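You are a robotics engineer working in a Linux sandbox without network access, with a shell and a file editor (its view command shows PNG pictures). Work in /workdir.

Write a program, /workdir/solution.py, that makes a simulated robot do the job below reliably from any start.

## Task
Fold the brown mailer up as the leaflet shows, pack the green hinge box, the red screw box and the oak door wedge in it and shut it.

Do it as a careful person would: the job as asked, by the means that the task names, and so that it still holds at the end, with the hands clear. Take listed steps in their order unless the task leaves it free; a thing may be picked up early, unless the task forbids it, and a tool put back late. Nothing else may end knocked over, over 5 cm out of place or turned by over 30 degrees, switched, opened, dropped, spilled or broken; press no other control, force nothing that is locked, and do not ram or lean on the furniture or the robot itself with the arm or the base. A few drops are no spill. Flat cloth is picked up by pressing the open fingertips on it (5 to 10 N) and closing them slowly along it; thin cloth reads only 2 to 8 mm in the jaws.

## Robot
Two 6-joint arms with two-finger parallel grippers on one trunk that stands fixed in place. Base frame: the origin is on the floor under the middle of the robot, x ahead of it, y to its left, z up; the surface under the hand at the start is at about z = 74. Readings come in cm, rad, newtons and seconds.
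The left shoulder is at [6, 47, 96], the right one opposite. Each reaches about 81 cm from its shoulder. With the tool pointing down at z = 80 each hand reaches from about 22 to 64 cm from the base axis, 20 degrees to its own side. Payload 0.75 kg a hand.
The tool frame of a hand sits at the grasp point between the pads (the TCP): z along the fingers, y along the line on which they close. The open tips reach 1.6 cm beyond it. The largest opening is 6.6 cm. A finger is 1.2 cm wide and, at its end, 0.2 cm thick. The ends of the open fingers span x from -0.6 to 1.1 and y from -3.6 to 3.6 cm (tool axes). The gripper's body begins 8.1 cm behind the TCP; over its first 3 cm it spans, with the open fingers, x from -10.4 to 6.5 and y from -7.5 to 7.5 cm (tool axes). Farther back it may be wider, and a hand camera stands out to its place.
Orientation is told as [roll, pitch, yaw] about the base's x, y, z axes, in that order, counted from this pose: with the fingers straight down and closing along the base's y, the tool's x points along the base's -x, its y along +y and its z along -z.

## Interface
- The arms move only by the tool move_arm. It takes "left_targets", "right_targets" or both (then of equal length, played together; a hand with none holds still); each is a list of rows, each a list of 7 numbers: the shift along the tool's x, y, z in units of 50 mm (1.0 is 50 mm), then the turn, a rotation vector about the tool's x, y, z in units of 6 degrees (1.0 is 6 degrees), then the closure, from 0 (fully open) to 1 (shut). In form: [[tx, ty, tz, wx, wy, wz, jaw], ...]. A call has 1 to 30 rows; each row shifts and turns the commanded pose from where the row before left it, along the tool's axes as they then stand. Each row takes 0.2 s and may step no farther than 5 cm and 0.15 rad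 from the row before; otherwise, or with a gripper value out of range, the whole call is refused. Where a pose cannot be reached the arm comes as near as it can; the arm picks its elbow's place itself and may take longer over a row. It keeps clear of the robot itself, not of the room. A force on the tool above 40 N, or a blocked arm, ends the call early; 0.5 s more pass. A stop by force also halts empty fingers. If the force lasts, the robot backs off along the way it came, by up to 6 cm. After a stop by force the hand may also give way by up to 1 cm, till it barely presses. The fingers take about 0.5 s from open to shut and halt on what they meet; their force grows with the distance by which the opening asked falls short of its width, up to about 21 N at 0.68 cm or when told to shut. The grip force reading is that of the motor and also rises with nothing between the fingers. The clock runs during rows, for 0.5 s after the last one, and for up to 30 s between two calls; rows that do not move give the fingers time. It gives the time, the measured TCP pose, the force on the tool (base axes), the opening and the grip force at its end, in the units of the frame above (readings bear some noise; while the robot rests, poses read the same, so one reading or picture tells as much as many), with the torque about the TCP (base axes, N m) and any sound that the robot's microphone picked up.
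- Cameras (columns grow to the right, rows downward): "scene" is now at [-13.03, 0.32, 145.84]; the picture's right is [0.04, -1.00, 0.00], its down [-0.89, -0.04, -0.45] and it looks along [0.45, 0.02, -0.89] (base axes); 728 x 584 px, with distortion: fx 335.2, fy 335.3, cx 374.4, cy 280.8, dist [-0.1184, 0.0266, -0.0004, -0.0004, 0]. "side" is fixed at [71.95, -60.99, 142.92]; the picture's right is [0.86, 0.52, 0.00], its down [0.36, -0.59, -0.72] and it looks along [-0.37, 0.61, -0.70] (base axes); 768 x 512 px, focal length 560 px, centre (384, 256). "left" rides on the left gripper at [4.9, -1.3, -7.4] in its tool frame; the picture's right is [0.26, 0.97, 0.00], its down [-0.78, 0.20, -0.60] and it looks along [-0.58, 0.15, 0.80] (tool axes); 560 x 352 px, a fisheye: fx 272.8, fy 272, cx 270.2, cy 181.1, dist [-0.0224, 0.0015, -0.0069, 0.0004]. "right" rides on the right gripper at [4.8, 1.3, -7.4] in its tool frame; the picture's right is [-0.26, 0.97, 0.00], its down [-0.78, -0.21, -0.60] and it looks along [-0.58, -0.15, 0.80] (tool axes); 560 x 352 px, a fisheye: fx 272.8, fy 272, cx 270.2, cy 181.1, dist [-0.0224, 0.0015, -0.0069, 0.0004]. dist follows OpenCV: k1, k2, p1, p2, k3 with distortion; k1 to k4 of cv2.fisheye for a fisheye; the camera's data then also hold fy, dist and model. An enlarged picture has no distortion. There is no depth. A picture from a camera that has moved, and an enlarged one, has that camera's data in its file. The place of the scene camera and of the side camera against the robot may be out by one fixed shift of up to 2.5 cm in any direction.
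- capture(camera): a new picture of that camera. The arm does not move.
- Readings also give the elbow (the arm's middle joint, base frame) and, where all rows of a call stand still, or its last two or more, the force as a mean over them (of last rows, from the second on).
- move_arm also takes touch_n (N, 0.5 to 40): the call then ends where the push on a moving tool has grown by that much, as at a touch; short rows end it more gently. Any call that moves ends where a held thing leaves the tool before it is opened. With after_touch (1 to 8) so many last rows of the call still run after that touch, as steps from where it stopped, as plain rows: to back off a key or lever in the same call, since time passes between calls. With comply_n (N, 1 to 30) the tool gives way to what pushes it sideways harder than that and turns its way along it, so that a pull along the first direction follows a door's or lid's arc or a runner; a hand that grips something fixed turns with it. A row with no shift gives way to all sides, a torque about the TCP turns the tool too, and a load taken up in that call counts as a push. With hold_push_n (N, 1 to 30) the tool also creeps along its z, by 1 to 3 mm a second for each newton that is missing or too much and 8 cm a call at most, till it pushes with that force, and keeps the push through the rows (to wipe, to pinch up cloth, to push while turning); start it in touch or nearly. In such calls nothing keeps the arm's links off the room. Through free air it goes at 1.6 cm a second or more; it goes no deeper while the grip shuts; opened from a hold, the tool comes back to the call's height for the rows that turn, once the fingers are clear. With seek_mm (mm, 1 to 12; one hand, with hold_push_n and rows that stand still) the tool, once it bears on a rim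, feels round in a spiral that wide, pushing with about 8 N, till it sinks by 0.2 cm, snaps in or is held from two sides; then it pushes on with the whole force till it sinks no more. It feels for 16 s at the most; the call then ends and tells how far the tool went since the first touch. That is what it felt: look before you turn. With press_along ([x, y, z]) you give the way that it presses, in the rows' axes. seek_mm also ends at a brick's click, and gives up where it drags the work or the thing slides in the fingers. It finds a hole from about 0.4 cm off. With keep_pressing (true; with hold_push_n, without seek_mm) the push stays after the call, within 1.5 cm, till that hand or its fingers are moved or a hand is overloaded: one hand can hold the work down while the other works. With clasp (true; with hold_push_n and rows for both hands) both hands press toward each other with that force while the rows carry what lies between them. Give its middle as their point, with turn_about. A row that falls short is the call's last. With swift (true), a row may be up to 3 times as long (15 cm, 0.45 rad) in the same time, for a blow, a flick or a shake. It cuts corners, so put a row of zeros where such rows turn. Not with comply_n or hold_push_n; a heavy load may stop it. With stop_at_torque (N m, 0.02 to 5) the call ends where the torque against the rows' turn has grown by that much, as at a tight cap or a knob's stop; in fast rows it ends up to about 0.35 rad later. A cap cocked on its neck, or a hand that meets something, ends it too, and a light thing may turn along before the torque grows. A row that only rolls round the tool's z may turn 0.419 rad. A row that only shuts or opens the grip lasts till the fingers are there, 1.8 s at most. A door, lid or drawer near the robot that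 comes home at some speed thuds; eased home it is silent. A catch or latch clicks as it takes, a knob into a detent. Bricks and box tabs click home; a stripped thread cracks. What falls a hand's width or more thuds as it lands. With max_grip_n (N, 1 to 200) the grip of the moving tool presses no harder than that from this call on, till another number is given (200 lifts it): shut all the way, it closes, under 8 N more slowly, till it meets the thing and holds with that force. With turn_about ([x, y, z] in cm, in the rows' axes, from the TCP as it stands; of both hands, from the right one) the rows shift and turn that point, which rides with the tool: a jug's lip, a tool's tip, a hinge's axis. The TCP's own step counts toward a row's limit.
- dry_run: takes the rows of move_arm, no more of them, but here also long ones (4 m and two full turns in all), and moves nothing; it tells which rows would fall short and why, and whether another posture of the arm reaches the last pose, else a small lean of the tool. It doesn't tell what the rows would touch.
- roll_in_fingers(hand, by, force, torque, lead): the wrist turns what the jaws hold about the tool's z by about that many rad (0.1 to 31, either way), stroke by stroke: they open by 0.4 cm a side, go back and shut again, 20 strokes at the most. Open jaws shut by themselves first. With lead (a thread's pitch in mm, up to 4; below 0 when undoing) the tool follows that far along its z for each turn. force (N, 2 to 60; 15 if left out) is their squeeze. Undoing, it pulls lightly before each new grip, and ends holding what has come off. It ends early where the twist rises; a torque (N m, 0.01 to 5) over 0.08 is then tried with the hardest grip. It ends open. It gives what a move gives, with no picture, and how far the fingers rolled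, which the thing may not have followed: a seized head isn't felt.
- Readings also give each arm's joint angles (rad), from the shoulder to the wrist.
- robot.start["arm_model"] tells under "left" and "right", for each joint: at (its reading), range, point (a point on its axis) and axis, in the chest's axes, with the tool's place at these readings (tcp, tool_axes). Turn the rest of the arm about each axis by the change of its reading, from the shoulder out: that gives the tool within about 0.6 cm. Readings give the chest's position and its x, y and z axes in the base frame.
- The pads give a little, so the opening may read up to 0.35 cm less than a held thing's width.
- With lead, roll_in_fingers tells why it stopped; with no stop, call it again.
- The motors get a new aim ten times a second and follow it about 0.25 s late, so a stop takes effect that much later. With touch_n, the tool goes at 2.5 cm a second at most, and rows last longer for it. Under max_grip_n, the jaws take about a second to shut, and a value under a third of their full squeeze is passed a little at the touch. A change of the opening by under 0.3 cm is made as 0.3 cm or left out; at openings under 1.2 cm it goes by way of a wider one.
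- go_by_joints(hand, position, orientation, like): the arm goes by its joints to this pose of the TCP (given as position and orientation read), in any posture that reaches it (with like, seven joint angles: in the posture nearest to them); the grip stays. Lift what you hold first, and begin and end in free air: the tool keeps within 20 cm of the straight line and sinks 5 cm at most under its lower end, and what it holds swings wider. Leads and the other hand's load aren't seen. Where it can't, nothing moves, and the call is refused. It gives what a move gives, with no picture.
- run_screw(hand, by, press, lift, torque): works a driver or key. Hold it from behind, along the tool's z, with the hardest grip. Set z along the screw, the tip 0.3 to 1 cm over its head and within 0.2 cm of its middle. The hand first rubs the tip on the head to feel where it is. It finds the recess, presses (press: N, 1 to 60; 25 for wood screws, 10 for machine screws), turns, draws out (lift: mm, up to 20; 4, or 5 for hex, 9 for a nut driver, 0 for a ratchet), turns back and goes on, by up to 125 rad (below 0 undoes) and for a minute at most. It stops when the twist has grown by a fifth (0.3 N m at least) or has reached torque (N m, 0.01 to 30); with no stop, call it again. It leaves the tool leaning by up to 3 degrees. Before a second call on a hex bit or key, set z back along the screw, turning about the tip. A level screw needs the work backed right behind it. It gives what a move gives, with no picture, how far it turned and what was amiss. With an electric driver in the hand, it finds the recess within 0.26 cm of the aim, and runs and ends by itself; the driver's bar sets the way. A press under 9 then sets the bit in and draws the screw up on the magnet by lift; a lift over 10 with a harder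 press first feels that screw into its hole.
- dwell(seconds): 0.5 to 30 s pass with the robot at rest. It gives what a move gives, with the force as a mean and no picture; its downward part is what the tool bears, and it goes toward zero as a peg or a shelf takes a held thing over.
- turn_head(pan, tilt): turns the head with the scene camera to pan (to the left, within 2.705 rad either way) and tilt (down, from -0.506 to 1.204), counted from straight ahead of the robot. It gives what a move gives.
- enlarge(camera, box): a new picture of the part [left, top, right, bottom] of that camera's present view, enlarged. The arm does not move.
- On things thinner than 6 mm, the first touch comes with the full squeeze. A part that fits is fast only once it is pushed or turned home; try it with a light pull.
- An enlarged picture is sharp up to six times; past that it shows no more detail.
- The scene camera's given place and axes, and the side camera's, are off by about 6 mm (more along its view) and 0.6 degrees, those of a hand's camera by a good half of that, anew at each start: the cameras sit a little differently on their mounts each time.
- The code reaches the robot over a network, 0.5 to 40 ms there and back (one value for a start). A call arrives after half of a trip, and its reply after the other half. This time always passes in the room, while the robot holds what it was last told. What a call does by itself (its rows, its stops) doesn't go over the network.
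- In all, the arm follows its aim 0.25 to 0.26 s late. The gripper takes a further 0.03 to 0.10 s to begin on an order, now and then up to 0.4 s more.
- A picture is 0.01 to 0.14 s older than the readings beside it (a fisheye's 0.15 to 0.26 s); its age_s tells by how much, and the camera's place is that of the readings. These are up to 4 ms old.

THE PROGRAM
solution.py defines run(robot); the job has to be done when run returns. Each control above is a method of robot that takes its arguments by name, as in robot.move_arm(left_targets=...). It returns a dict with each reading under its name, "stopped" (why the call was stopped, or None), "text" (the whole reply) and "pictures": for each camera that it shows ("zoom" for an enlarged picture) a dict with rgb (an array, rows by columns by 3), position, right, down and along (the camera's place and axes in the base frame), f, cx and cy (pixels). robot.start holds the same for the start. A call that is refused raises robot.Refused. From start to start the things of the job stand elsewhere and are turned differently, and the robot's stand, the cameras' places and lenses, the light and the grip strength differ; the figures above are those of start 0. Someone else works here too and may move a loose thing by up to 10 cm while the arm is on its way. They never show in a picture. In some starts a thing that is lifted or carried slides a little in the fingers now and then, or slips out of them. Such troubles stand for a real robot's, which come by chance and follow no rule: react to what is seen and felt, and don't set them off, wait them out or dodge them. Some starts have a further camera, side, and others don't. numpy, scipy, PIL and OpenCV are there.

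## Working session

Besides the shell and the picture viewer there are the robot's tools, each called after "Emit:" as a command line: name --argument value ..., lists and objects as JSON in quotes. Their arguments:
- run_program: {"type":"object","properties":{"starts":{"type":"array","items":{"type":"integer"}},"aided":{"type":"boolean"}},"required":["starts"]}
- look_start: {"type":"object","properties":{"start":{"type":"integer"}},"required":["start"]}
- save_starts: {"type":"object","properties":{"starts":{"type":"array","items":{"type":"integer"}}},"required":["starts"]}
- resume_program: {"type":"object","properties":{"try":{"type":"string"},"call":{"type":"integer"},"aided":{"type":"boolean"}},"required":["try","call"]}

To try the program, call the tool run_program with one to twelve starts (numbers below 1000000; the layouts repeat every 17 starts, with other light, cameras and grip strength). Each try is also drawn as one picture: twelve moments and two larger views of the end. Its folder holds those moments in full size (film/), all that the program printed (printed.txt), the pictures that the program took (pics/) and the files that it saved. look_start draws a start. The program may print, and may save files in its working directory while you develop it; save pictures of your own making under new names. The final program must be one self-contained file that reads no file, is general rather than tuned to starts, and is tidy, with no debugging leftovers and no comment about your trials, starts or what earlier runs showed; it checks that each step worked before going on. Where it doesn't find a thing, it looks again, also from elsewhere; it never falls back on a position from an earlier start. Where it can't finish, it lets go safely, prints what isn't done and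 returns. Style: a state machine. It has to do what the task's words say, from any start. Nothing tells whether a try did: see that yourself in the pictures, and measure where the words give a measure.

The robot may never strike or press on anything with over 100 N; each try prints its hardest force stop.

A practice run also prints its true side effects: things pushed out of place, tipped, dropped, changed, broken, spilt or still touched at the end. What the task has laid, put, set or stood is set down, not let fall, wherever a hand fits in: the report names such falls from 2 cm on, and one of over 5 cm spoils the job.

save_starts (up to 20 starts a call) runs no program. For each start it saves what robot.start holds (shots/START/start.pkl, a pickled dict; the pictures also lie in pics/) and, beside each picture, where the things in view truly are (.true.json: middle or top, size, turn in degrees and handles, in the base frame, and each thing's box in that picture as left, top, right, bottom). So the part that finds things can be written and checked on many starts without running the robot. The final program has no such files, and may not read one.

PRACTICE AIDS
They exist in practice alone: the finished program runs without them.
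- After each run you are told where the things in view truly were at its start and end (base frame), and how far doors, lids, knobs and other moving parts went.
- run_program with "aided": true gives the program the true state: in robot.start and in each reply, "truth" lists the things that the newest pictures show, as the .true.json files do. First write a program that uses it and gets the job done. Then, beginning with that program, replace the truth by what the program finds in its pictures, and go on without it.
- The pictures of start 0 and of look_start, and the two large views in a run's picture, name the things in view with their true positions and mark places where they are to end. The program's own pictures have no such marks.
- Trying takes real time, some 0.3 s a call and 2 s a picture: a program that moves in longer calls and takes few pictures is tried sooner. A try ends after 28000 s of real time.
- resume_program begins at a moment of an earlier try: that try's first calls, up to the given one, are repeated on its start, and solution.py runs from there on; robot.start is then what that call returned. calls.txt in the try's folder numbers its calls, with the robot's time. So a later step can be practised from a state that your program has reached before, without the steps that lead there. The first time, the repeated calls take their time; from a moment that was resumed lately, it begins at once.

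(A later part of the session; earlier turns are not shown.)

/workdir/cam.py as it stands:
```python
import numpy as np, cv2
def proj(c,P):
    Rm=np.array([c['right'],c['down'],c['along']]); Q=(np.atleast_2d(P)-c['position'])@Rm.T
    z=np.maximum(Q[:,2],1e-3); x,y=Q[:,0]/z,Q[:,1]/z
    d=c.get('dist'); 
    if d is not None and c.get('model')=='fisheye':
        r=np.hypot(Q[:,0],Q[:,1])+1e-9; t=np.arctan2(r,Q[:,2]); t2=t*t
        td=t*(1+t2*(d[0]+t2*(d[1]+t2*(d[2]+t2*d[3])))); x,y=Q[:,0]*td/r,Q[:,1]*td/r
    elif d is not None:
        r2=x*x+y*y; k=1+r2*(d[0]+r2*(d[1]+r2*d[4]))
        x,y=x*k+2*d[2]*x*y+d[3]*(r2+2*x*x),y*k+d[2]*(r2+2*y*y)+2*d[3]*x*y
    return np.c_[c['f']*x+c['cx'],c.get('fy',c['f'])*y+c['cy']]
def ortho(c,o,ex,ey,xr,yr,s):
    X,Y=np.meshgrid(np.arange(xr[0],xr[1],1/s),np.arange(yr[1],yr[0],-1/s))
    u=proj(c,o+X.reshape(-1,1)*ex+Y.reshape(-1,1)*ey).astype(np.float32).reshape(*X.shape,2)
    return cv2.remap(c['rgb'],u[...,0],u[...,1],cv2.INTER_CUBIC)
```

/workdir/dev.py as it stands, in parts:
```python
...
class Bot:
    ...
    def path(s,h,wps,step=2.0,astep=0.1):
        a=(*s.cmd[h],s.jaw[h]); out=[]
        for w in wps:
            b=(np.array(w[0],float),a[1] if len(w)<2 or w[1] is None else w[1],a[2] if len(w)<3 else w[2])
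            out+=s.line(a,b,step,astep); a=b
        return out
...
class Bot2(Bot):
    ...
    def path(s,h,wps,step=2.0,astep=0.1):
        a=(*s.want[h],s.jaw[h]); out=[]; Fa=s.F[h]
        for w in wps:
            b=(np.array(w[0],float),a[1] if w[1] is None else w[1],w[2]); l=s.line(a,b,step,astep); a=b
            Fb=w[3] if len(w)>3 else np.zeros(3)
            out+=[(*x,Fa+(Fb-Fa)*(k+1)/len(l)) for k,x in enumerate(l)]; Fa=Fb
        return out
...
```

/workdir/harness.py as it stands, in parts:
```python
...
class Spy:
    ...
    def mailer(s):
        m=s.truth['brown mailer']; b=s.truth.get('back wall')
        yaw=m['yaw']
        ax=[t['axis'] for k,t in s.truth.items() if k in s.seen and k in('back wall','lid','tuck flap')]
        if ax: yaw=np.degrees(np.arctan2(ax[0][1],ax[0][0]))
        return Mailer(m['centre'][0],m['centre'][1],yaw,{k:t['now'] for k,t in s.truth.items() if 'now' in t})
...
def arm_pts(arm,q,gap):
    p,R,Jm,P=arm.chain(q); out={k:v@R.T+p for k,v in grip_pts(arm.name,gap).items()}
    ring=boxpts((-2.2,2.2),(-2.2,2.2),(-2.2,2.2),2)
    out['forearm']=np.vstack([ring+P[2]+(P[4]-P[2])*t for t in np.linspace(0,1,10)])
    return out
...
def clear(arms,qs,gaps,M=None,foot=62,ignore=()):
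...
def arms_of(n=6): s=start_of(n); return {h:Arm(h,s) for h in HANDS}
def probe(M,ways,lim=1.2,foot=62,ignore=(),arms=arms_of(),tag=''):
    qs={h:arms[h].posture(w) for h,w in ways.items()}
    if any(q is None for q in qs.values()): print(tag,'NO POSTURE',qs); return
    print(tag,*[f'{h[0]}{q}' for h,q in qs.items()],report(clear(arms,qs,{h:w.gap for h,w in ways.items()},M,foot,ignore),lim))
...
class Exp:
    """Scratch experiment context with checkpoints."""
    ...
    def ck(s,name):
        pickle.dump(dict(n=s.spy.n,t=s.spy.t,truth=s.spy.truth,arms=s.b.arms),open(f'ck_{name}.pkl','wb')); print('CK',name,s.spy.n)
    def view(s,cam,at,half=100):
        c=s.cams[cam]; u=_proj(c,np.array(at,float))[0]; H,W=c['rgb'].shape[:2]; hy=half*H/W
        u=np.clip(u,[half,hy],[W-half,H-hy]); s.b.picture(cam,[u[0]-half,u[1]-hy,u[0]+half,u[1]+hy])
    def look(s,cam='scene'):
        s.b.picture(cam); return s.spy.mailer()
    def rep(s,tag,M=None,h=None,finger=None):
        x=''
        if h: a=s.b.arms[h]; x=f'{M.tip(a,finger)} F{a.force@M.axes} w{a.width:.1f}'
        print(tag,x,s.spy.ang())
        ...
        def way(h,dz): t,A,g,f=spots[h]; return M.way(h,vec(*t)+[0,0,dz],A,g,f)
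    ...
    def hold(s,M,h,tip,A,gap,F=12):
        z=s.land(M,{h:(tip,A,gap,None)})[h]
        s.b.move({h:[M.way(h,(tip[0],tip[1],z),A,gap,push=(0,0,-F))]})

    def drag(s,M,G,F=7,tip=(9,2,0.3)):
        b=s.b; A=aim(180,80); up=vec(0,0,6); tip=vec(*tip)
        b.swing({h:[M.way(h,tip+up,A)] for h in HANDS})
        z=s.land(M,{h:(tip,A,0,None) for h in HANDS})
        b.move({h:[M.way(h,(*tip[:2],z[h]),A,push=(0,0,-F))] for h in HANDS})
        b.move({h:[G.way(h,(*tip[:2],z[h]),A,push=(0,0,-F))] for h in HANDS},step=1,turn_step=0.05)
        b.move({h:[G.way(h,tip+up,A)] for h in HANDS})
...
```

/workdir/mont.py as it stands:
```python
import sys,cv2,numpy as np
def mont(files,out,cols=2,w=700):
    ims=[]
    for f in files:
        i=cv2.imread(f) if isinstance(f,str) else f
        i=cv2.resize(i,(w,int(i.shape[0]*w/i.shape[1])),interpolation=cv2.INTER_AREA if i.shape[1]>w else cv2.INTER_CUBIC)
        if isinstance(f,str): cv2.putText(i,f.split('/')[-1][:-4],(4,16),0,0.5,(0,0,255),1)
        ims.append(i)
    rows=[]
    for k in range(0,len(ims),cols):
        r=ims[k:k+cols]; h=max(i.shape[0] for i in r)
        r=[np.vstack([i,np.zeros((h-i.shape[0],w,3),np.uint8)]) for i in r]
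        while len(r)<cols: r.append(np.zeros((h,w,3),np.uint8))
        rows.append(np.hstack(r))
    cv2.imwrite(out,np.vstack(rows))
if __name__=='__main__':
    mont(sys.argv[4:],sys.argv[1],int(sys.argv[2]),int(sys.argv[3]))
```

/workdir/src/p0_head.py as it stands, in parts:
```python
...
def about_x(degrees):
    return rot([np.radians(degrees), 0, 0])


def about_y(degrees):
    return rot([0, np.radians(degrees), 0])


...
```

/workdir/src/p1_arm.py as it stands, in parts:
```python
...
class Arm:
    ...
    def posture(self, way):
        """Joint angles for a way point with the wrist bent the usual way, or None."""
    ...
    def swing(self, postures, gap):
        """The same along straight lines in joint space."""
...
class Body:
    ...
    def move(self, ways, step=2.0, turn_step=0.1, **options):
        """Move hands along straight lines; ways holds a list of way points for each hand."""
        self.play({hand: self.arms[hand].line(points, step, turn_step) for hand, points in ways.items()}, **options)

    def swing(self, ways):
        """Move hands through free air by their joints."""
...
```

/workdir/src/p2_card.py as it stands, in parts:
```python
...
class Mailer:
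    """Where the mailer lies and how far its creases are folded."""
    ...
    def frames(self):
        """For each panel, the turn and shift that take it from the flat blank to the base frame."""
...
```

```bash
cd /workdir
cat > t1.py <<'E'
from harness import *
for cx,th,X,r,b,lag,g in ((33,44,12,8,35,-10,4),(33,44,8.2,5,35,-10,4),(33,44,8.2,5,45,-10,4),(33,55,8.2,5,40,0,0),(33,70,8.2,5,40,0,0),(39,70,8.2,5,40,0,0),(39,90,8.2,5,40,0,0),(39,115,8.2,5,40,0,0),(39,125,8.2,5,40,10,3),(39,140,8.2,5,40,25,3),(36,140,8.2,5,40,25,3),(33,140,8.2,5,40,25,3),(39,145,8.2,5,40,30,3)):
    M=Mailer(cx,0,-90,{'back wall':th,'left lid wing':12})
    tip=about_x(th)@vec(X,r,0)+[0,FLOOR_Y,0.1]
    A=about_x(th-lag)@aim(180+b,0,-90)
    probe(M,{h:M.way(h,tip,A,g,about_x(th)@vec(0,0,-1) if th>100 else None) for h in HANDS},tag=(cx,th,b),foot=62,lim=1.0)
E
python3 t1.py
```

```text
(33, 44, 35) l[0.36 0.89 1.44 1.19 1.27 1.59] r[0.36 0.89 1.44 1.19 1.27 1.59] 
(33, 44, 35) l[0.45 0.93 1.45 1.26 1.19 1.57] r[0.45 0.93 1.45 1.26 1.19 1.57] r.cube/rW=-0.1 l.cube/lW=0.1 l.d405/table=0.5 r.d405/table=0.5 l.rail/lW=0.6 r.rail/rW=0.8
(33, 44, 45) l[0.48 0.94 1.32 1.05 1.24 1.76] r[0.48 0.94 1.32 1.05 1.24 1.76] l.cube/lW=-0.0 r.cube/rW=0.0 l.rail/lW=0.1 r.rail/rW=0.4
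(33, 55, 40) l[0.47 0.89 1.44 1.16 1.18 1.64] r[0.47 0.89 1.44 1.16 1.18 1.64] l.finger/lW=-0.1 r.rail/rW=-0.1 r.cube/rW=-0.0 r.finger/rBE=-0.0 l.finger/lBE=-0.0 r.finger/rW=-0.0 l.cube/lW=0.4 l.rail/lW=0.6 l.finger/B=0.6 r.finger/B=0.6 r.finger/lid=0.7 l.finger/lid=0.7
(33, 70, 40) l[0.52 0.75 1.65 1.24 0.96 1.37] r[0.52 0.75 1.65 1.24 0.96 1.37] l.finger/lW=-0.1 r.rail/rW=-0.1 r.cube/rW=-0.0 r.finger/rBE=0.0 l.finger/lBE=0.0 r.finger/rW=0.0 l.cube/lW=0.4 l.finger/B=0.6 r.finger/B=0.6 l.rail/lW=0.6 r.finger/lid=0.7 l.finger/lid=0.7
(39, 70, 40) l[0.46 0.88 1.37 1.12 1.06 1.52] r[0.46 0.88 1.37 1.12 1.06 1.52] l.finger/lW=-0.1 r.rail/rW=-0.1 r.cube/rW=-0.0 l.finger/lBE=0.0 r.finger/rBE=0.0 r.finger/rW=0.0 l.cube/lW=0.4 l.finger/B=0.6 r.finger/B=0.6 l.rail/lW=0.6 l.finger/lid=0.7 r.finger/lid=0.7
(39, 90, 40) l[0.52 0.71 1.68 1.33 0.75 1.05] r[0.52 0.71 1.68 1.33 0.75 1.05] l.finger/lW=-0.1 r.rail/rW=-0.1 r.cube/rW=-0.0 r.finger/rW=0.0 r.finger/rBE=0.0 l.finger/lBE=0.0 l.cube/lW=0.4 l.finger/B=0.6 r.finger/B=0.6 l.rail/lW=0.7 l.finger/lid=0.7 r.finger/lid=0.7
(39, 115, 40) l[0.63 0.63 1.97 2.1  0.56 0.03] r[0.63 0.62 1.97 2.1  0.56 0.03] l.finger/lW=-0.1 r.rail/rW=-0.1 r.cube/rW=-0.1 l.finger/lBE=0.0 r.finger/rBE=0.0 r.finger/rW=0.0 l.cube/lW=0.4 l.finger/B=0.6 r.finger/B=0.6 r.finger/lid=0.7 l.finger/lid=0.7 l.rail/lW=0.7
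(39, 125, 40) l[ 0.66  0.63  2.04  2.23  0.59 -0.09] r[ 0.66  0.63  2.04  2.23  0.59 -0.09] r.cube/rW=-0.1 r.finger/rBE=0.1 l.finger/lBE=0.1 r.rail/rW=0.2 r.finger/rW=0.4 l.finger/lW=0.5 l.rail/lW=0.6 l.cube/lW=0.6 r.finger/B=0.7 l.finger/B=0.7 r.finger/lid=0.8 l.finger/lid=0.8
(39, 140, 40) l[ 0.68  0.64  2.06  2.3   0.61 -0.15] r[ 0.68  0.64  2.06  2.3   0.61 -0.15] l.finger/lW=-0.1 r.rail/rW=0.0 l.finger/lBE=0.2 r.finger/rBE=0.2 r.finger/rW=0.3 l.rail/lW=0.7 r.d405/table=0.9 l.d405/table=0.9 r.finger/B=1.0 l.finger/B=1.0
(36, 140, 40) l[ 0.74  0.61  2.15  2.43  0.64 -0.25] r[ 0.74  0.61  2.15  2.43  0.64 -0.25] l.finger/lW=-0.1 r.rail/rW=0.0 r.finger/rBE=0.2 l.finger/lBE=0.2 r.finger/rW=0.3 l.rail/lW=0.7 r.d405/table=0.9 l.d405/table=0.9 r.finger/B=1.0 l.finger/B=1.0
(33, 140, 40) l[ 0.8   0.59  2.23  2.56  0.67 -0.33] r[ 0.8   0.59  2.23  2.56  0.67 -0.33] l.finger/lW=-0.1 r.rail/rW=0.0 l.finger/lBE=0.2 r.finger/rBE=0.2 r.finger/rW=0.3 l.rail/lW=0.7 r.d405/table=0.9 l.d405/table=0.9 l.finger/B=1.0 r.finger/B=1.0
(39, 145, 40) l[ 0.68  0.65  2.07  2.32  0.62 -0.17] r[ 0.68  0.65  2.07  2.32  0.62 -0.17] r.finger/rW=-0.1 l.rail/lW=0.0 l.finger/lW=0.0 r.finger/rBE=0.2 l.finger/lBE=0.2 r.rail/rW=0.3 r.d405/table=0.5 l.d405/table=0.5
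```

```bash
cd /workdir && cat > t1.py <<'E'
from harness import *
for roll,X,r,b in ((-90,9,4.6,30),(-90,9.3,4.3,33),(90,8.4,5,25),(90,8.4,5,32)):
  print(roll,X,r,b)
  for cx,th,lag,g in ((33,44,-15,4),(33,60,0,0),(39,70,0,0),(39,90,0,0),(39,110,0,0),(39,140,30,3)):
    M=Mailer(cx,0,-90,{'back wall':th,'left lid wing':12})
    tip=about_x(th)@vec(X,r,0)+[0,FLOOR_Y,0.1]
    A=about_x(th-lag)@aim(180+b,0,roll)
    probe(M,{h:M.way(h,tip,A,g,about_x(th)@vec(0,0,-1) if th>120 else None) for h in (RIGHT,)},tag=(cx,th),foot=62,lim=1.5,ignore=('ear','back'))
E
python3 t1.py
```

```text
-90 9 4.6 30
(33, 44) r[0.44 0.9  1.57 1.39 1.14 1.35] r.d405/table=-0.9 r.cube/rW=-0.1 r.finger/rW=0.9
(33, 60) r[0.45 0.85 1.64 1.41 1.12 1.31] r.d405/table=-0.1 r.cube/rW=-0.0 r.finger/rW=0.3
(39, 70) r[0.41 0.9  1.48 1.36 1.08 1.27] r.cube/rW=-0.0 r.d405/table=0.3 r.finger/rW=0.3
(39, 90) r[0.46 0.77 1.73 1.58 0.89 0.77] r.cube/rW=-0.1 r.finger/rW=0.4 r.d405/table=1.1
(39, 110) r[0.52 0.71 1.93 1.97 0.81 0.13] r.cube/rW=-0.1 r.d405/table=0.3 r.finger/rW=0.3
(39, 140) r[ 0.57  0.73  2.03  2.12  0.84 -0.03] r.d405/table=-1.6 r.finger/rW=0.2
-90 9.3 4.3 33
(33, 44) r[0.44 0.89 1.56 1.33 1.13 1.39] r.d405/table=-0.4 r.cube/rW=-0.1 r.finger/rW=0.8
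(33, 60) r[0.45 0.85 1.62 1.34 1.11 1.36] r.cube/rW=-0.0 r.d405/table=0.3 r.finger/rW=0.4
(39, 70) r[0.42 0.89 1.47 1.29 1.07 1.32] r.cube/rW=-0.0 r.finger/rW=0.4 r.d405/table=0.8
(39, 90) r[0.47 0.75 1.72 1.52 0.85 0.82] r.cube/rW=-0.1 r.finger/rW=0.4
(39, 110) r[0.53 0.69 1.93 1.96 0.75 0.15] r.cube/rW=-0.1 r.finger/rW=0.4 r.d405/table=0.8
(39, 140) r[ 0.58  0.71  2.03  2.12  0.78 -0.01] r.d405/table=-1.0 r.finger/rW=0.1
90 8.4 5 25
(33, 44) r[ 0.44  0.92  1.59  1.5   1.16 -1.87] r.finger/rW=1.0 r.rail/table=1.4
(33, 60) r[ 0.45  0.87  1.66  1.52  1.14 -1.91] r.finger/rW=-0.0 r.finger/lid=1.3
(39, 70) r[ 0.41  0.91  1.49  1.46  1.1  -1.95] r.finger/rW=0.0 r.finger/lid=1.3
(39, 90) r[ 0.46  0.8   1.72  1.67  0.96 -2.45] r.finger/rW=0.0 r.finger/lid=1.3
(39, 110) NO POSTURE {'right': None}
(39, 140) NO POSTURE {'right': None}
90 8.4 5 32
(33, 44) r[ 0.45  0.9   1.53  1.34  1.13 -1.73] r.finger/rW=0.8 r.rail/rW=1.0
(33, 60) r[ 0.46  0.85  1.6   1.36  1.11 -1.76] r.finger/rW=-0.0 r.rail/rW=1.0 r.finger/lid=1.0 r.d405/rW=1.4
(39, 70) r[ 0.43  0.89  1.45  1.31  1.07 -1.8 ] r.finger/rW=0.0 r.rail/rW=1.0 r.finger/lid=1.0 r.d405/rW=1.4
(39, 90) r[ 0.48  0.75  1.71  1.54  0.85 -2.31] r.finger/rW=0.0 r.rail/rW=1.0 r.finger/lid=1.0 r.d405/rW=1.4
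(39, 110) r[ 0.55  0.69  1.93  1.97  0.75 -2.98] r.finger/rW=0.0 r.rail/rW=1.0 r.finger/lid=1.0 r.d405/rW=1.4
(39, 140) NO POSTURE {'right': None}
```

```bash
cd /workdir && grep -ho "[A-Za-z]*[=~]-[0-9]*" runs/0*/printed.txt | sort | uniq -c | sort -rn | head; cat > t1.py <<'E'
from harness import *
for H,ht in ((aim(140,48),(-3,-4,0.3)),(aim(150,45),(-2,-4,0.3))):
 for cx in (32.5,):
  print(cx)
  for th,X,r,w,b,lag,g in ((0,10.6,10.05,40,0,0,5),(20,10,10,30,3,0,3.5),(45,9,9.5,18,12,0,3),(70,8.2,8,8,25,0,3),(90,8.2,6.2,0,35,0,3),(105,8.4,5.6,0,40,8,3),(120,8.5,5.1,0,42,15,3),(140,8.6,4.6,0,45,25,3),(140,8.6,4.6,0,35,25,3)):
    M=Mailer(cx,0,-90,{'back wall':th,'left lid wing':15,'lid':min(0,115-th)})
    tip=about_x(th)@vec(X,r,0)+[0,FLOOR_Y,0.1]+(th==0)*vec(0,0,0.7)
    A=about_x(th-lag)@about_y(-w)@aim(180+b,0,-90)
    probe(M,{LEFT:M.way(LEFT,tip,A,g,about_x(th)@vec(0,0,-1)),RIGHT:M.way(RIGHT,ht,H,4)},tag=(th,b),foot=cx+29.5,lim=1.0,ignore=('left back',))
E
python3 t1.py
```

```text
      6 lI=-1
32.5
(0, 0) l[0.47 0.83 1.53 1.28 0.79 2.65] r[ 1.24  0.71  1.83 -1.92  0.26  2.21] r.rail/deck=-0.5 l.finger/lW=-0.1
(20, 3) l[0.46 0.76 1.74 1.72 0.81 1.94] r[ 1.24  0.71  1.83 -1.92  0.26  2.21] r.rail/deck=-0.5 l.finger/lW=-0.1
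(45, 12) l[0.47 0.72 1.84 1.82 0.97 1.41] r[ 1.24  0.71  1.83 -1.92  0.26  2.21] r.rail/deck=-0.5 l.finger/lW=0.1
(70, 25) l[0.52 0.64 1.91 1.71 0.92 1.05] r[ 1.24  0.71  1.83 -1.92  0.26  2.21] r.rail/deck=-0.5 l.finger/lW=0.2 l.cube/lW=0.7
(90, 35) l[0.6  0.57 2.01 1.7  0.75 0.7 ] r[ 1.24  0.71  1.83 -1.92  0.26  2.21] r.rail/deck=-0.5 l.cube/lW=0.1 l.finger/lW=0.3 l.rail/lW=0.7 l.finger/lid=0.9
(105, 40) l[0.68 0.52 2.09 1.83 0.6  0.52] r[ 1.24  0.71  1.83 -1.92  0.26  2.21] r.rail/deck=-0.5 l.cube/lW=0.5 l.finger/lW=0.5 l.rail/lW=0.7 l.finger/lid=1.0
(120, 42) l[0.74 0.52 2.17 2.16 0.54 0.15] r[ 1.24  0.71  1.83 -1.92  0.26  2.21] r.rail/deck=-0.5 r.d405/lid=-0.1 r.d405/TK=0.1 l.rail/lW=0.6 l.finger/lW=0.7 l.cube/lW=0.8 l.finger/B=0.9
(140, 45) l[ 0.84  0.55  2.24  2.64  0.55 -0.37] r[ 1.24  0.71  1.83 -1.92  0.26  2.21] r.rail/deck=-0.5 l.cube/lW=-0.1 r.d405/TK=-0.0 r.rail/lid=0.0 r.d405/lid=0.3 l.rail/lW=0.4 l.finger/B=0.9 l.finger/lW=1.0
(140, 35) l[ 0.75  0.63  2.25  2.5   0.81 -0.34] r[ 1.24  0.71  1.83 -1.92  0.26  2.21] l.d405/table=-0.6 r.rail/deck=-0.5 r.d405/TK=-0.0 r.rail/lid=0.0 l.cube/lW=0.1 r.d405/lid=0.3 l.finger/B=1.0
32.5
(0, 0) l[0.47 0.83 1.53 1.28 0.79 2.65] r[ 1.18  0.69  1.93 -2.79  0.27  2.89] r.rail/deck=-0.2 l.finger/lW=-0.1
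(20, 3) l[0.46 0.76 1.74 1.72 0.81 1.94] r[ 1.18  0.69  1.93 -2.79  0.27  2.89] r.rail/deck=-0.2 l.finger/lW=-0.1
(45, 12) l[0.47 0.72 1.84 1.82 0.97 1.41] r[ 1.18  0.69  1.93 -2.79  0.27  2.89] r.rail/deck=-0.2 l.finger/lW=0.1
(70, 25) l[0.52 0.64 1.91 1.71 0.92 1.05] r[ 1.18  0.69  1.93 -2.79  0.27  2.89] r.rail/deck=-0.2 l.finger/lW=0.2 l.cube/lW=0.7
(90, 35) l[0.6  0.57 2.01 1.7  0.75 0.7 ] r[ 1.18  0.69  1.93 -2.79  0.27  2.89] r.rail/deck=-0.2 l.cube/lW=0.1 l.finger/lW=0.3 l.rail/lW=0.7 l.finger/lid=0.9
(105, 40) l[0.68 0.52 2.09 1.83 0.6  0.52] r[ 1.18  0.69  1.93 -2.79  0.27  2.89] r.rail/deck=-0.2 l.cube/lW=0.5 l.finger/lW=0.5 l.rail/lW=0.7 l.finger/lid=1.0
(120, 42) l[0.74 0.52 2.17 2.16 0.54 0.15] r[ 1.18  0.69  1.93 -2.79  0.27  2.89] r.rail/deck=-0.2 r.d405/lid=0.1 r.d405/TK=0.2 l.rail/lW=0.6 l.finger/lW=0.7 l.cube/lW=0.8 l.finger/B=0.9
(140, 45) l[ 0.84  0.55  2.24  2.64  0.55 -0.37] r[ 1.18  0.69  1.93 -2.79  0.27  2.89] r.rail/deck=-0.2 l.cube/lW=-0.1 r.d405/TK=-0.1 r.rail/lid=0.2 r.rail/rW=0.2 r.d405/lid=0.3 l.rail/lW=0.4 r.finger/lid=0.9 l.finger/B=0.9 l.finger/lW=1.0
(140, 35) l[ 0.75  0.63  2.25  2.5   0.81 -0.34] r[ 1.18  0.69  1.93 -2.79  0.27  2.89] l.d405/table=-0.6 r.rail/deck=-0.2 r.d405/TK=-0.1 l.cube/lW=0.1 r.rail/lid=0.2 r.rail/rW=0.2 r.d405/lid=0.3 r.finger/lid=0.9 l.finger/B=1.0
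```

```bash
cd /workdir && cat > solution.py <<'E'
import sys; sys.path.insert(0,'/workdir')
from harness import *
def run(robot):
    e=Exp(robot,(20,'half')); b=e.b; L,R=LEFT,RIGHT; M=Mailer(32.8,0.4,-89); Y=15.7
    def at(th,lid=0):
        w=np.interp(th,[0,110],[40,5]); t,s=Mailer(0,0,0,{'back wall':th,'lid':lid,'right lid wing':w}).frames()['right lid wing']
        return M.way(L,t@vec(11.0,Y,0.15)+s-[0,0,74],t@aim(180+np.interp(th,[0,140],[0,25]),0,-90),0)
    for th,lid in ((70,-25),(85,-50),(95,-70)):
        b.move({L:[at(th,lid)]},step=1.0,turn_step=0.1); e.look('side'); e.rep((th,lid),M,L)
E
```

```text
(no output)
```

Emit:
resume_program --try "020_start6" --call 38 --aided true

```text
start 6: the program ran to its end; ended at 63 s after 6 calls; force stops 0; side effects: hp mailer is still touched; hp mailer left dust is still touched; picture: runs/021_start6/film.png
truly, at the start (base frame, cm): brown mailer middle [32.4, -5.9, 74.1], turned -98.0 degrees; green hinge box middle [24.9, 40.8, 74.9], turned -17.0 degrees; brown mailer inside top [32.8, -5.9, 74.3], turned -98.0 degrees; red screw box middle [28.6, -34.8, 74.9], turned -167.0 degrees; oak door wedge middle [42.0, -30.8, 74.9], turned 155.0 degrees; brown mailer right back ear middle [39.4, -18.7, 74.1], turned to 0.0 degrees (shut 90.0, open 0.0); brown mailer right lid wing middle [48.3, -18.9, 74.1], turned to 0.0 degrees (shut 90.0, open 0.0); brown mailer right wall top middle [30.2, -22.0, 74.1], turned to 0.0 degrees (shut 90.0, open 0.0); brown mailer left outer wall middle [34.1, 6.7, 74.1], turned to -0.0 degrees (shut 90.0, open 0.0); brown mailer right inner wall middle [29.7, -25.4, 74.1], turned to 0.0 degrees (shut 90.0, open 0.0); brown mailer left wall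 top middle [34.6, 10.2, 74.1], turned to 0.0 degrees (shut 90.0, open 0.0); brown mailer right outer wall middle [30.7, -18.5, 74.1], turned to -0.0 degrees (shut 90.0, open 0.0); brown mailer left inner wall middle [35.0, 13.6, 74.1], turned to 0.0 degrees (shut 90.0, open 0.0); brown mailer left back ear middle [42.6, 4.6, 74.1], turned to 0.0 degrees (shut 90.0, open 0.0); brown mailer left front ear middle [25.4, 6.9, 74.1], turned to -0.0 degrees (shut 90.0, open 0.0); brown mailer back wall middle [41.1, -7.1, 74.1], turned to -0.0 degrees (shut 90.0, open 0.0)
truly, at the end (base frame, cm): brown mailer middle [31.8, 0.8, 74.7], turned -84.0 degrees; green hinge box middle [24.9, 40.8, 74.9], turned -17.0 degrees; brown mailer inside top [32.2, 0.8, 74.8], turned -84.0 degrees; red screw box middle [28.6, -34.8, 74.9], turned -167.0 degrees; oak door wedge middle [42.0, -30.8, 74.9], turned 155.0 degrees; brown mailer left lid wing middle [44.5, 12.5, 83.4], turned to 8.3 degrees (shut 90.0, open 0.0); brown mailer right outer wall middle [33.2, -11.9, 74.2], turned to 4.0 degrees (shut 90.0, open 0.0); brown mailer left back ear middle [37.8, 13.1, 77.9], turned to 0.1 degrees (shut 90.0, open 0.0); brown mailer right front ear middle [24.5, -11.8, 74.2], turned to 3.2 degrees (shut 90.0, open 0.0); brown mailer right wall top middle [33.6, -15.3, 74.2], turned to 0.2 degrees (shut 90.0, open 0.0); brown mailer front wall middle [23.1, -0.2, 74.7], turned to 0.2 degrees (shut 90.0, open 0.0); brown mailer right back ear middle [40.5, -10.2, 76.5], turned to -1.5 degrees (shut 90.0, open 0.0); brown mailer back wall middle [39.2, 1.5, 77.3], turned to 55.8 degrees (shut 90.0, open 0.0); brown mailer lid middle [45.8, 1.9, 82.5], turned to -27.4 degrees (shut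 90.0, open 0.0); brown mailer right inner wall middle [34.0, -18.7, 74.3], turned to 0.0 degrees (shut 90.0, open 0.0); brown mailer left outer wall middle [30.4, 13.5, 75.4], turned to -0.0 degrees (shut 90.0, open 0.0)
truly, parts that move: brown mailer right back ear turns from 90 (shut) to 0 (open) degrees: 0 at the start, -1.5 to 0.2 on the way, -1.5 at the end; brown mailer right lid wing turns from 90 (shut) to 0 (open) degrees: 0 at the start, 0 to 0.2 on the way, 0.2 at the end; brown mailer right wall top turns from 90 (shut) to 0 (open) degrees: 0 at the start, 0 to 0.2 on the way, 0.2 at the end; brown mailer left outer wall turns from 90 (shut) to 0 (open) degrees: -0 at the start, -0 to -0 on the way, -0 at the end; brown mailer right inner wall turns from 90 (shut) to 0 (open) degrees: 0 at the start, 0 to 0 on the way, 0 at the end; brown mailer left wall top turns from 90 (shut) to 0 (open) degrees: 0 at the start, 0 to 0.2 on the way, 0.2 at the end; brown mailer right outer wall turns from 90 (shut) to 0 (open) degrees: -0 at the start, -0 to 4 on the way, 4 at the end; brown mailer left inner wall turns from 90 (shut) to 0 (open) degrees: 0 at the start, 0 to 0.1 on the way, 0.1 at the end
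(70, -25) [10.8  10.05  9.12] F[-0.02 -1.3  -1.2 ] w0.2 B=56 lW=16 lid=-10 rFE=2 rO=3 |[32.4, 0.6, 74.5] -87 t2
(85, -50) [11.3   9.79  8.98] F[-1.22 -1.18 -0.7 ] w0.2 B=55 lW=11 lid=-17 rFE=3 rO=4 |[32.0, 0.7, 74.7] -85 t3
(95, -70) [11.68  9.71  8.48] F[-2.81 -0.55  1.3 ] w0.2 B=56 lW=8 lid=-27 rFE=3 rO=4 |[31.8, 0.8, 74.7] -84 t3
```

```bash
cd /workdir && cat > t1.py <<'E'
from harness import *
arms=arms_of(); out=[]
for az in (90,105,120,135,150,180):
 for pitch in (40,50,60,70):
  for roll in (0,45,-45,90,-90):
   for Y in (-4.3,):
    M=Mailer(33,0,-90); w=M.way(RIGHT,(-1,Y,0.3),aim(az,pitch,roll),0); q=arms[RIGHT].posture(w)
    if q is None or q[4]<0.3: continue
    P=np.vstack(list(arm_pts(arms[RIGHT],q,0).values())); L=(P-M.origin)@M.axes
    r=clear(arms,{RIGHT:q},{RIGHT:0},M); deck=min(v for k,v in r.items() if k[1]=='deck'); tab=min(v for k,v in r.items() if k[1]=='table')
    d=L[:,1:]-[0.85,4.2]; k=(np.abs(L[:,0])<13.6)&(np.hypot(*d.T)<17)&(d[:,1]>0)
    ang=np.degrees(np.arctan2(d[k,1],d[k,0])).min()
    if deck>0.5 and tab>0.8: out.append((round(ang),az,pitch,roll,round(deck,1),round(tab,1),q.round(1)))
for o in sorted(out,key=lambda o:-o[0])[:14]: print(o)
E
python3 t1.py
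```

```text
(102, 150, 70, -90, np.float64(0.7), np.float64(5.8), array([ 1.1,  0.7,  1.6, -0.1,  0.5, -1.4]))
(98, 90, 60, 0, np.float64(0.8), np.float64(4.4), array([ 1.3,  0.8,  1.4, -0.7,  0.9,  1.8]))
(98, 105, 60, 45, np.float64(1.2), np.float64(4.5), array([ 1.3,  0.8,  1.6, -0.8,  0.7,  2.4]))
(98, 135, 70, -90, np.float64(0.7), np.float64(5.8), array([ 1.2,  0.7,  1.6, -0.3,  0.5, -1. ]))
(96, 120, 70, 90, np.float64(0.8), np.float64(5.8), array([ 1.2,  0.7,  1.5, -0.4,  0.6,  2.6]))
(96, 120, 70, -90, np.float64(0.8), np.float64(5.8), array([ 1.2,  0.7,  1.5, -0.4,  0.6, -0.6]))
(96, 135, 60, 0, np.float64(0.8), np.float64(4.4), array([ 1.2,  0.7,  1.7, -0.7,  0.3,  1.1]))
(95, 120, 60, 0, np.float64(0.9), np.float64(4.4), array([ 1.3,  0.7,  1.7, -0.8,  0.5,  1.4]))
(93, 90, 70, 45, np.float64(1.1), np.float64(6.1), array([ 1.3,  0.8,  1.4, -0.4,  0.9,  2.3]))
(93, 90, 70, -45, np.float64(1.1), np.float64(6.0), array([ 1.3,  0.8,  1.4, -0.4,  0.9,  0.7]))
(93, 135, 60, 90, np.float64(1.3), np.float64(4.0), array([ 1.2,  0.7,  1.8, -0.7,  0.3,  2.7]))
(92, 120, 60, 45, np.float64(1.4), np.float64(4.5), array([ 1.3,  0.7,  1.7, -0.8,  0.5,  2.2]))
(89, 135, 70, -45, np.float64(1.2), np.float64(6.0), array([ 1.2,  0.7,  1.6, -0.3,  0.5, -0.2]))
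(86, 135, 70, 0, np.float64(2.3), np.float64(6.0), array([ 1.2,  0.7,  1.6, -0.3,  0.5,  0.6]))
```

```bash
cd /workdir
cat > solution.py <<'E'
import sys; sys.path.insert(0,'/workdir')
from harness import *
def table(rows,step=5):
    rows=np.array(rows,float); ts=np.r_[np.arange(rows[0,0],rows[-1,0],step),rows[-1,0]]
    return np.array([np.interp(ts,rows[:,0],c) for c in rows.T]).T
def fork(M,th,X,r,w,b,lag,g,n=0,F=0):
    T=about_x(th); tip=T@vec(X,r,n-0.15)+[0,FLOOR_Y,0.15]
    return M.way(LEFT,tip,about_x(th-lag)@about_y(-w)@aim(180+b,0,-90),g,T@vec(0,0,-1),T@vec(0,0,F))
def run(robot):
    e=Exp(robot,(20,'wing')); b=e.b; L,R=LEFT,RIGHT; M=e.spy.mailer(); out=(1,0,0)
    H=aim(180,70)
    b.move({R:[M.way(R,(1,18,5),aim(150,65),4)]})
    A=aim(180,40,-90); Y=15.7
    b.swing({L:[M.way(L,(19,Y,7),A,5,out)],R:[M.way(R,(0,-3.2,5),H,4)]})
    e.hold(M,R,(0,-3.2,0.3),H,4,16); M=e.look()
    b.move({L:[M.way(L,(15,Y,0.7),A,5,out),M.way(L,(13,Y,0.6),A,5,out)]},step=1.5)
    b.move({L:[M.way(L,(10.4,Y,0.8),A,5,out)]},step=0.7); e.rep('under',M,L,out)
    T=table([(5,10.3,10.05,38,0,0,5),(20,9.6,10,30,3,0,4),(45,8.4,10,15,8,0,4),(70,7.6,9.8,5,12,0,4),(95,7.6,9.5,0,15,0,4)])
    for k in range(0,len(T),5):
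        b.move({L:[fork(M,*t,F=2) for t in T[k:k+5]]},step=1.2,turn_step=0.12); e.rep(T[k:k+5][-1,0],M,L)
    e.view('side',M.origin+[0,0,5],130)
    b.move({L:[fork(M,*t) for t in T[:6:-1]]+[fork(M,40,17,10,15,8,0,4)]},step=1.5,turn_step=0.12); e.rep('back',M,L)
    b.move({L:[fork(M,40,20,14,15,8,0,4)],R:[M.way(R,(0,-3.2,6),H,4)]})
    M=e.look(); e.rep('free')
    e.drag(M,Mailer(41,0,-90),tip=(9,0,0.3)); M=e.look(); e.rep('dragged'); e.ck('back1')
E
```

```text
(no output)
```

Emit:
resume_program --try "020_start6" --call 20 --aided true

```text
start 6: the program ran to its end; ended at 73 s after 26 calls; force stops 0; side effects: none; picture: runs/022_start6/film.png
truly, at the start (base frame, cm): brown mailer middle [32.4, -5.9, 74.1], turned -98.0 degrees; green hinge box middle [24.9, 40.8, 74.9], turned -17.0 degrees; brown mailer inside top [32.8, -5.9, 74.3], turned -98.0 degrees; red screw box middle [28.6, -34.8, 74.9], turned -167.0 degrees; oak door wedge middle [42.0, -30.8, 74.9], turned 155.0 degrees; brown mailer right back ear middle [39.4, -18.7, 74.1], turned to 0.0 degrees (shut 90.0, open 0.0); brown mailer right lid wing middle [48.3, -18.9, 74.1], turned to 0.0 degrees (shut 90.0, open 0.0); brown mailer right wall top middle [30.2, -22.0, 74.1], turned to 0.0 degrees (shut 90.0, open 0.0); brown mailer left outer wall middle [34.1, 6.7, 74.1], turned to -0.0 degrees (shut 90.0, open 0.0); brown mailer right inner wall middle [29.7, -25.4, 74.1], turned to 0.0 degrees (shut 90.0, open 0.0); brown mailer left wall top middle [34.6, 10.2, 74.1], turned to 0.0 degrees (shut 90.0, open 0.0); brown mailer right outer wall middle [30.7, -18.5, 74.1], turned to -0.0 degrees (shut 90.0, open 0.0); brown mailer left inner wall middle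 [35.0, 13.6, 74.1], turned to 0.0 degrees (shut 90.0, open 0.0); brown mailer left back ear middle [42.6, 4.6, 74.1], turned to 0.0 degrees (shut 90.0, open 0.0); brown mailer left front ear middle [25.4, 6.9, 74.1], turned to -0.0 degrees (shut 90.0, open 0.0); brown mailer back wall middle [41.1, -7.1, 74.1], turned to -0.0 degrees (shut 90.0, open 0.0)
truly, at the end (base frame, cm): brown mailer middle [40.1, -0.1, 74.2], turned -89.0 degrees; green hinge box middle [24.9, 40.8, 74.9], turned -17.0 degrees; brown mailer inside top [40.5, -0.1, 74.3], turned -89.0 degrees; red screw box middle [28.6, -34.8, 74.9], turned -167.0 degrees; oak door wedge middle [42.0, -30.8, 74.9], turned 155.0 degrees; brown mailer left outer wall middle [40.0, 12.7, 74.2], turned to 0.0 degrees (shut 90.0, open 0.0); brown mailer right outer wall middle [40.2, -12.8, 74.2], turned to -0.0 degrees (shut 90.0, open 0.0); brown mailer right wall top middle [40.2, -16.3, 74.2], turned to 0.1 degrees (shut 90.0, open 0.0); brown mailer left wall top middle [39.9, 16.2, 74.2], turned to 0.2 degrees (shut 90.0, open 0.0); brown mailer right back ear middle [48.7, -11.7, 75.0], turned to 0.2 degrees (shut 90.0, open 0.0); brown mailer left back ear middle [48.5, 11.8, 75.0], turned to 0.1 degrees (shut 90.0, open 0.0); brown mailer left front ear middle [31.3, 11.6, 74.2], turned to 0.1 degrees (shut 90.0, open 0.0); brown mailer right front ear middle [31.5, -11.9, 74.2], turned to 0.2 degrees (shut 90.0, open 0.0); brown mailer right inner wall middle [40.3, -19.7, 74.2], turned to -0.0 degrees (shut 90.0, open 0.0); brown mailer left inner wall middle [39.9, 19.6, 74.2], turned to 0.1 degrees (shut 90.0, open 0.0); brown mailer back wall middle [48.8, 0.0, 75.0], turned to 16.5 degrees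 (shut 90.0, open 0.0)
truly, parts that move: brown mailer right back ear turns from 90 (shut) to 0 (open) degrees: 0 at the start, 0 to 0.2 on the way, 0.2 at the end; brown mailer right lid wing turns from 90 (shut) to 0 (open) degrees: 0 at the start, 0 to 0.2 on the way, 0.2 at the end; brown mailer right wall top turns from 90 (shut) to 0 (open) degrees: 0 at the start, 0 to 0.2 on the way, 0.1 at the end; brown mailer left outer wall turns from 90 (shut) to 0 (open) degrees: -0 at the start, -0 to -0 on the way, 0 at the end; brown mailer right inner wall turns from 90 (shut) to 0 (open) degrees: 0 at the start, 0 to 0 on the way, -0 at the end; brown mailer left wall top turns from 90 (shut) to 0 (open) degrees: 0 at the start, 0 to 0.2 on the way, 0.2 at the end; brown mailer right outer wall turns from 90 (shut) to 0 (open) degrees: -0 at the start, -0 to 0.3 on the way, -0 at the end; brown mailer left inner wall turns from 90 (shut) to 0 (open) degrees: 0 at the start, 0 to 0.1 on the way, 0.1 at the end
  land right (0, -3.2, 0.3) err 0.18 d 0.5 F [-5.  -8.3 16.2]
under [10.57 15.72  0.62] F[-4.2 -5.2  2. ] w5.0 lW=24 |[32.7, 0.2, 74.1] -90 t0
25.0 [ 8.83 14.32  5.46] F[-0.1  6.1 -6.3] w4.1 B=13 lW=31 lid=6 |[32.7, 0.1, 74.2] -90 t0
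50.0 [ 8.43 11.28  8.67] F[-1.6  5.9 -6.4] w4.1 B=32 lW=60 lid=7 |[32.6, 0.0, 74.2] -90 t0
75.0 [ 7.27  6.03 10.13] F[ 1.9  3.6 -4.4] w4.0 B=12 lW=51 lid~7 |[32.6, 0.0, 74.1] -90 t0
95.0 [7.37 2.24 9.38] F[ 2.1  3.2 -4.3] w4.0 B=11 lW=43 lid~7 |[32.6, 0.0, 74.1] -90 t0
back [16.21 12.01  8.11] F[ 0.9  2.9 -3. ] w4.0 B=11 lW=43 lid~7 |[32.6, 0.0, 74.1] -90 t0
free  B=12 lW=43 lid~7 |[32.5, -0.3, 74.2] -90 t0
  land left [9.  0.  0.3] err 0.05 d 0.5 F [-3.8  7.6 15.1]
  land right [9.  0.  0.3] err 0.02 d 0.5 F [-5.6 -6.1 16.2]
dragged  B=16 lW~43 lid~7 |[40.1, -0.1, 74.2] -89 t0
CK back1 46
```

```bash
cd /workdir && ls runs/022_start6/film && python3 - <<'E'
from PIL import Image
import glob
fs=sorted(glob.glob('runs/022_start6/film/*.png'))
print(Image.open(fs[0]).size)
E
python3 mont.py v/a.png 3 600 $(ls runs/022_start6/film/*.png | sed -n '3,8p')
```

```text
00_17s.png
01_22s.png
02_29s.png
03_38s.png
04_42s.png
05_47s.png
06_56s.png
07_57s.png
08_63s.png
09_69s.png
10_73s.png
11_73s.png
(640, 400)
```

View /workdir/v/a.png

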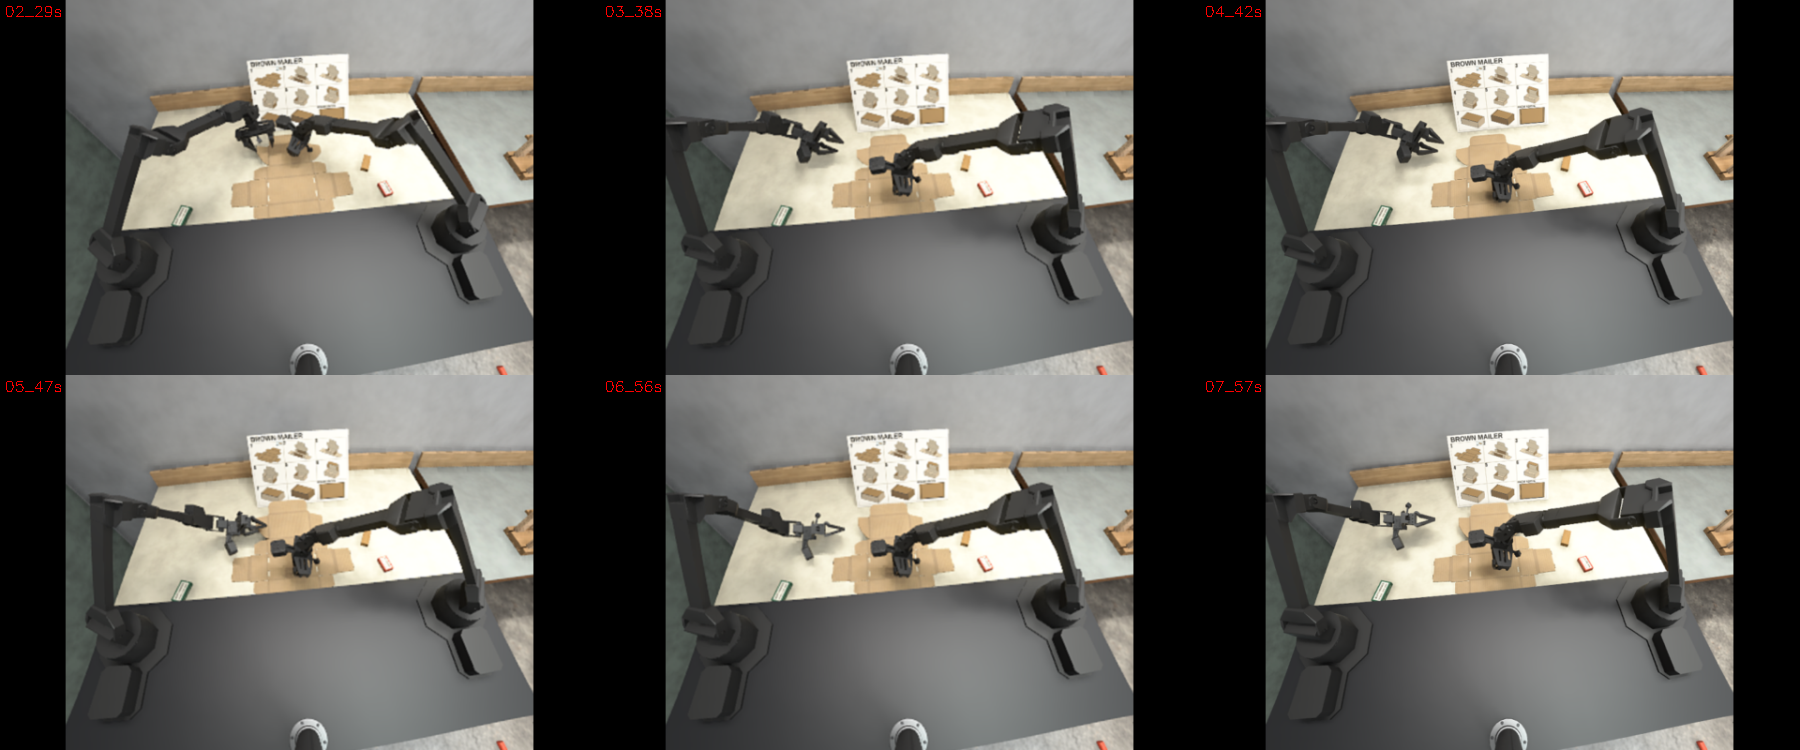

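```bash
cd /workdir && cat > t1.py <<'E'
from harness import *
for cx in (40,):
  for th,X,r,az,p in ((25,18,14,10,0),(25,5.5,14,10,0),(40,5.5,13,12,3),(65,5.5,10,18,12),(90,6,6.5,22,22),(110,6,5.2,22,30),(125,6,5,22,33),(145,6,5,22,36)):
    M=Mailer(cx,0,-90,{'back wall':max(th,40),'left lid wing':15,'lid':min(0,115-th)})
    tip=about_x(th)@vec(X,r,-0.6)+[0,FLOOR_Y,0.15]
    probe(M,{LEFT:M.way(LEFT,tip,aim(180+az,p)),RIGHT:M.way(RIGHT,(-1,-4.3,0.3),aim(90,45),4)},tag=(th,),foot=62,lim=1.5)
E
python3 t1.py
```

```text
(25,) NO POSTURE {'left': None, 'right': array([ 1.28,  0.93,  1.36, -1.04,  0.9 ,  1.98])}
(25,) NO POSTURE {'left': None, 'right': array([ 1.28,  0.93,  1.36, -1.04,  0.9 ,  1.98])}
(40,) NO POSTURE {'left': None, 'right': array([ 1.28,  0.93,  1.36, -1.04,  0.9 ,  1.98])}
(65,) l[ 0.4   1.14  0.98  1.43  1.39 -2.1 ] r[ 1.28  0.93  1.36 -1.04  0.9   1.98] l.finger/lW=-0.1 l.finger/lid=0.1 l.rail/lW=0.9
(90,) l[ 0.44  1.02  1.19  1.29  1.3  -2.16] r[ 1.28  0.93  1.36 -1.04  0.9   1.98] l.finger/lW=-0.0 l.finger/lid=-0.0 l.finger/B=0.4 l.finger/lBE=0.6 l.rail/lW=1.3
(110,) l[ 0.48  0.95  1.3   1.2   1.18 -2.14] r[ 1.28  0.93  1.36 -1.04  0.9   1.98] l.finger/B=0.4 l.finger/lBE=0.5 l.finger/lid=0.7 l.finger/lW=0.8 l.rail/lW=1.3
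(125,) l[ 0.5   0.91  1.36  1.17  1.13 -2.15] r[ 1.28  0.93  1.36 -1.04  0.9   1.98] l.finger/B=0.6 l.finger/lBE=0.7 l.finger/lid=1.0 l.finger/lW=1.1 l.rail/lW=1.2
(145,) l[ 0.53  0.89  1.42  1.15  1.07 -2.15] r[ 1.28  0.93  1.36 -1.04  0.9   1.98] r.d405/TK=0.1 l.finger/B=0.8 l.finger/lBE=1.0 l.rail/lW=1.1 l.finger/lid=1.1 l.finger/lW=1.2
```

```bash
cd /workdir && cat > t1.py <<'E'
from harness import *
for cx in (36.5,38,39):
  for th,X,r,az,p in ((32,16,12,5,2),(32,6,12,5,2),(45,6,11.5,10,3),(65,6,9,18,12),(145,6,5,22,36)):
    M=Mailer(cx,0,-90,{'back wall':max(th,44),'left lid wing':15,'lid':min(0,115-th)})
    tip=about_x(th)@vec(X,r,-0.6)+[0,FLOOR_Y,0.15]
    probe(M,{LEFT:M.way(LEFT,tip,aim(180+az,p)),RIGHT:M.way(RIGHT,(-1,-4.3,0.3),aim(90,45),4)},tag=(cx,th,),foot=62,lim=1.5)
E
python3 t1.py
```

```text
(36.5, 32) l[ 0.19  1.13  1.29  1.63  1.47 -2.42] r[ 1.35  0.9   1.42 -1.03  0.93  2.04] l.cube/table=0.2
(36.5, 32) NO POSTURE {'left': None, 'right': array([ 1.35,  0.9 ,  1.42, -1.03,  0.93,  2.04])}
(36.5, 45) l[ 0.39  1.15  1.14  1.67  1.38 -2.3 ] r[ 1.35  0.9   1.42 -1.03  0.93  2.04] l.finger/lW=-0.1 l.finger/lid=-0.1 l.rail/lW=1.1
(36.5, 65) l[ 0.42  1.03  1.25  1.48  1.36 -2.27] r[ 1.35  0.9   1.42 -1.03  0.93  2.04] l.finger/lW=0.1 l.finger/lid=0.1 l.rail/lW=1.2
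(36.5, 145) l[ 0.57  0.81  1.58  1.22  1.01 -2.24] r[ 1.35  0.9   1.42 -1.03  0.93  2.04] r.d405/TK=0.1 l.finger/B=0.8 l.finger/lBE=1.0 l.rail/lW=1.1 l.finger/lid=1.1 l.finger/lW=1.2
(38, 32) l[ 0.19  1.17  1.2   1.62  1.47 -2.37] r[ 1.32  0.91  1.4  -1.04  0.92  2.02] l.cube/table=0.2
(38, 32) NO POSTURE {'left': None, 'right': array([ 1.32,  0.91,  1.4 , -1.04,  0.92,  2.02])}
(38, 45) l[ 0.38  1.2   1.04  1.65  1.38 -2.24] r[ 1.32  0.91  1.4  -1.04  0.92  2.02] l.finger/lW=-0.1 l.finger/lid=-0.1 l.rail/lW=1.1
(38, 65) l[ 0.41  1.08  1.16  1.46  1.37 -2.21] r[ 1.32  0.91  1.4  -1.04  0.92  2.02] l.finger/lW=0.1 l.finger/lid=0.1 l.rail/lW=1.2
(38, 145) l[ 0.55  0.84  1.52  1.19  1.03 -2.2 ] r[ 1.32  0.91  1.4  -1.04  0.92  2.02] r.d405/TK=0.1 l.finger/B=0.8 l.finger/lBE=1.0 l.rail/lW=1.1 l.finger/lid=1.1 l.finger/lW=1.2
(39, 32) l[ 0.18  1.2   1.13  1.61  1.48 -2.33] r[ 1.3   0.92  1.38 -1.04  0.91  2.  ] l.cube/table=0.2
(39, 32) NO POSTURE {'left': None, 'right': array([ 1.3 ,  0.92,  1.38, -1.04,  0.91,  2.  ])}
(39, 45) NO POSTURE {'left': None, 'right': array([ 1.3 ,  0.92,  1.38, -1.04,  0.91,  2.  ])}
(39, 65) l[ 0.4   1.11  1.09  1.45  1.38 -2.18] r[ 1.3   0.92  1.38 -1.04  0.91  2.  ] l.finger/lW=0.1 l.finger/lid=0.1 l.rail/lW=1.2
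(39, 145) l[ 0.54  0.86  1.47  1.17  1.05 -2.18] r[ 1.3   0.92  1.38 -1.04  0.91  2.  ] r.d405/TK=0.1 l.finger/B=0.8 l.finger/lBE=1.0 l.rail/lW=1.1 l.finger/lid=1.1 l.finger/lW=1.2
```

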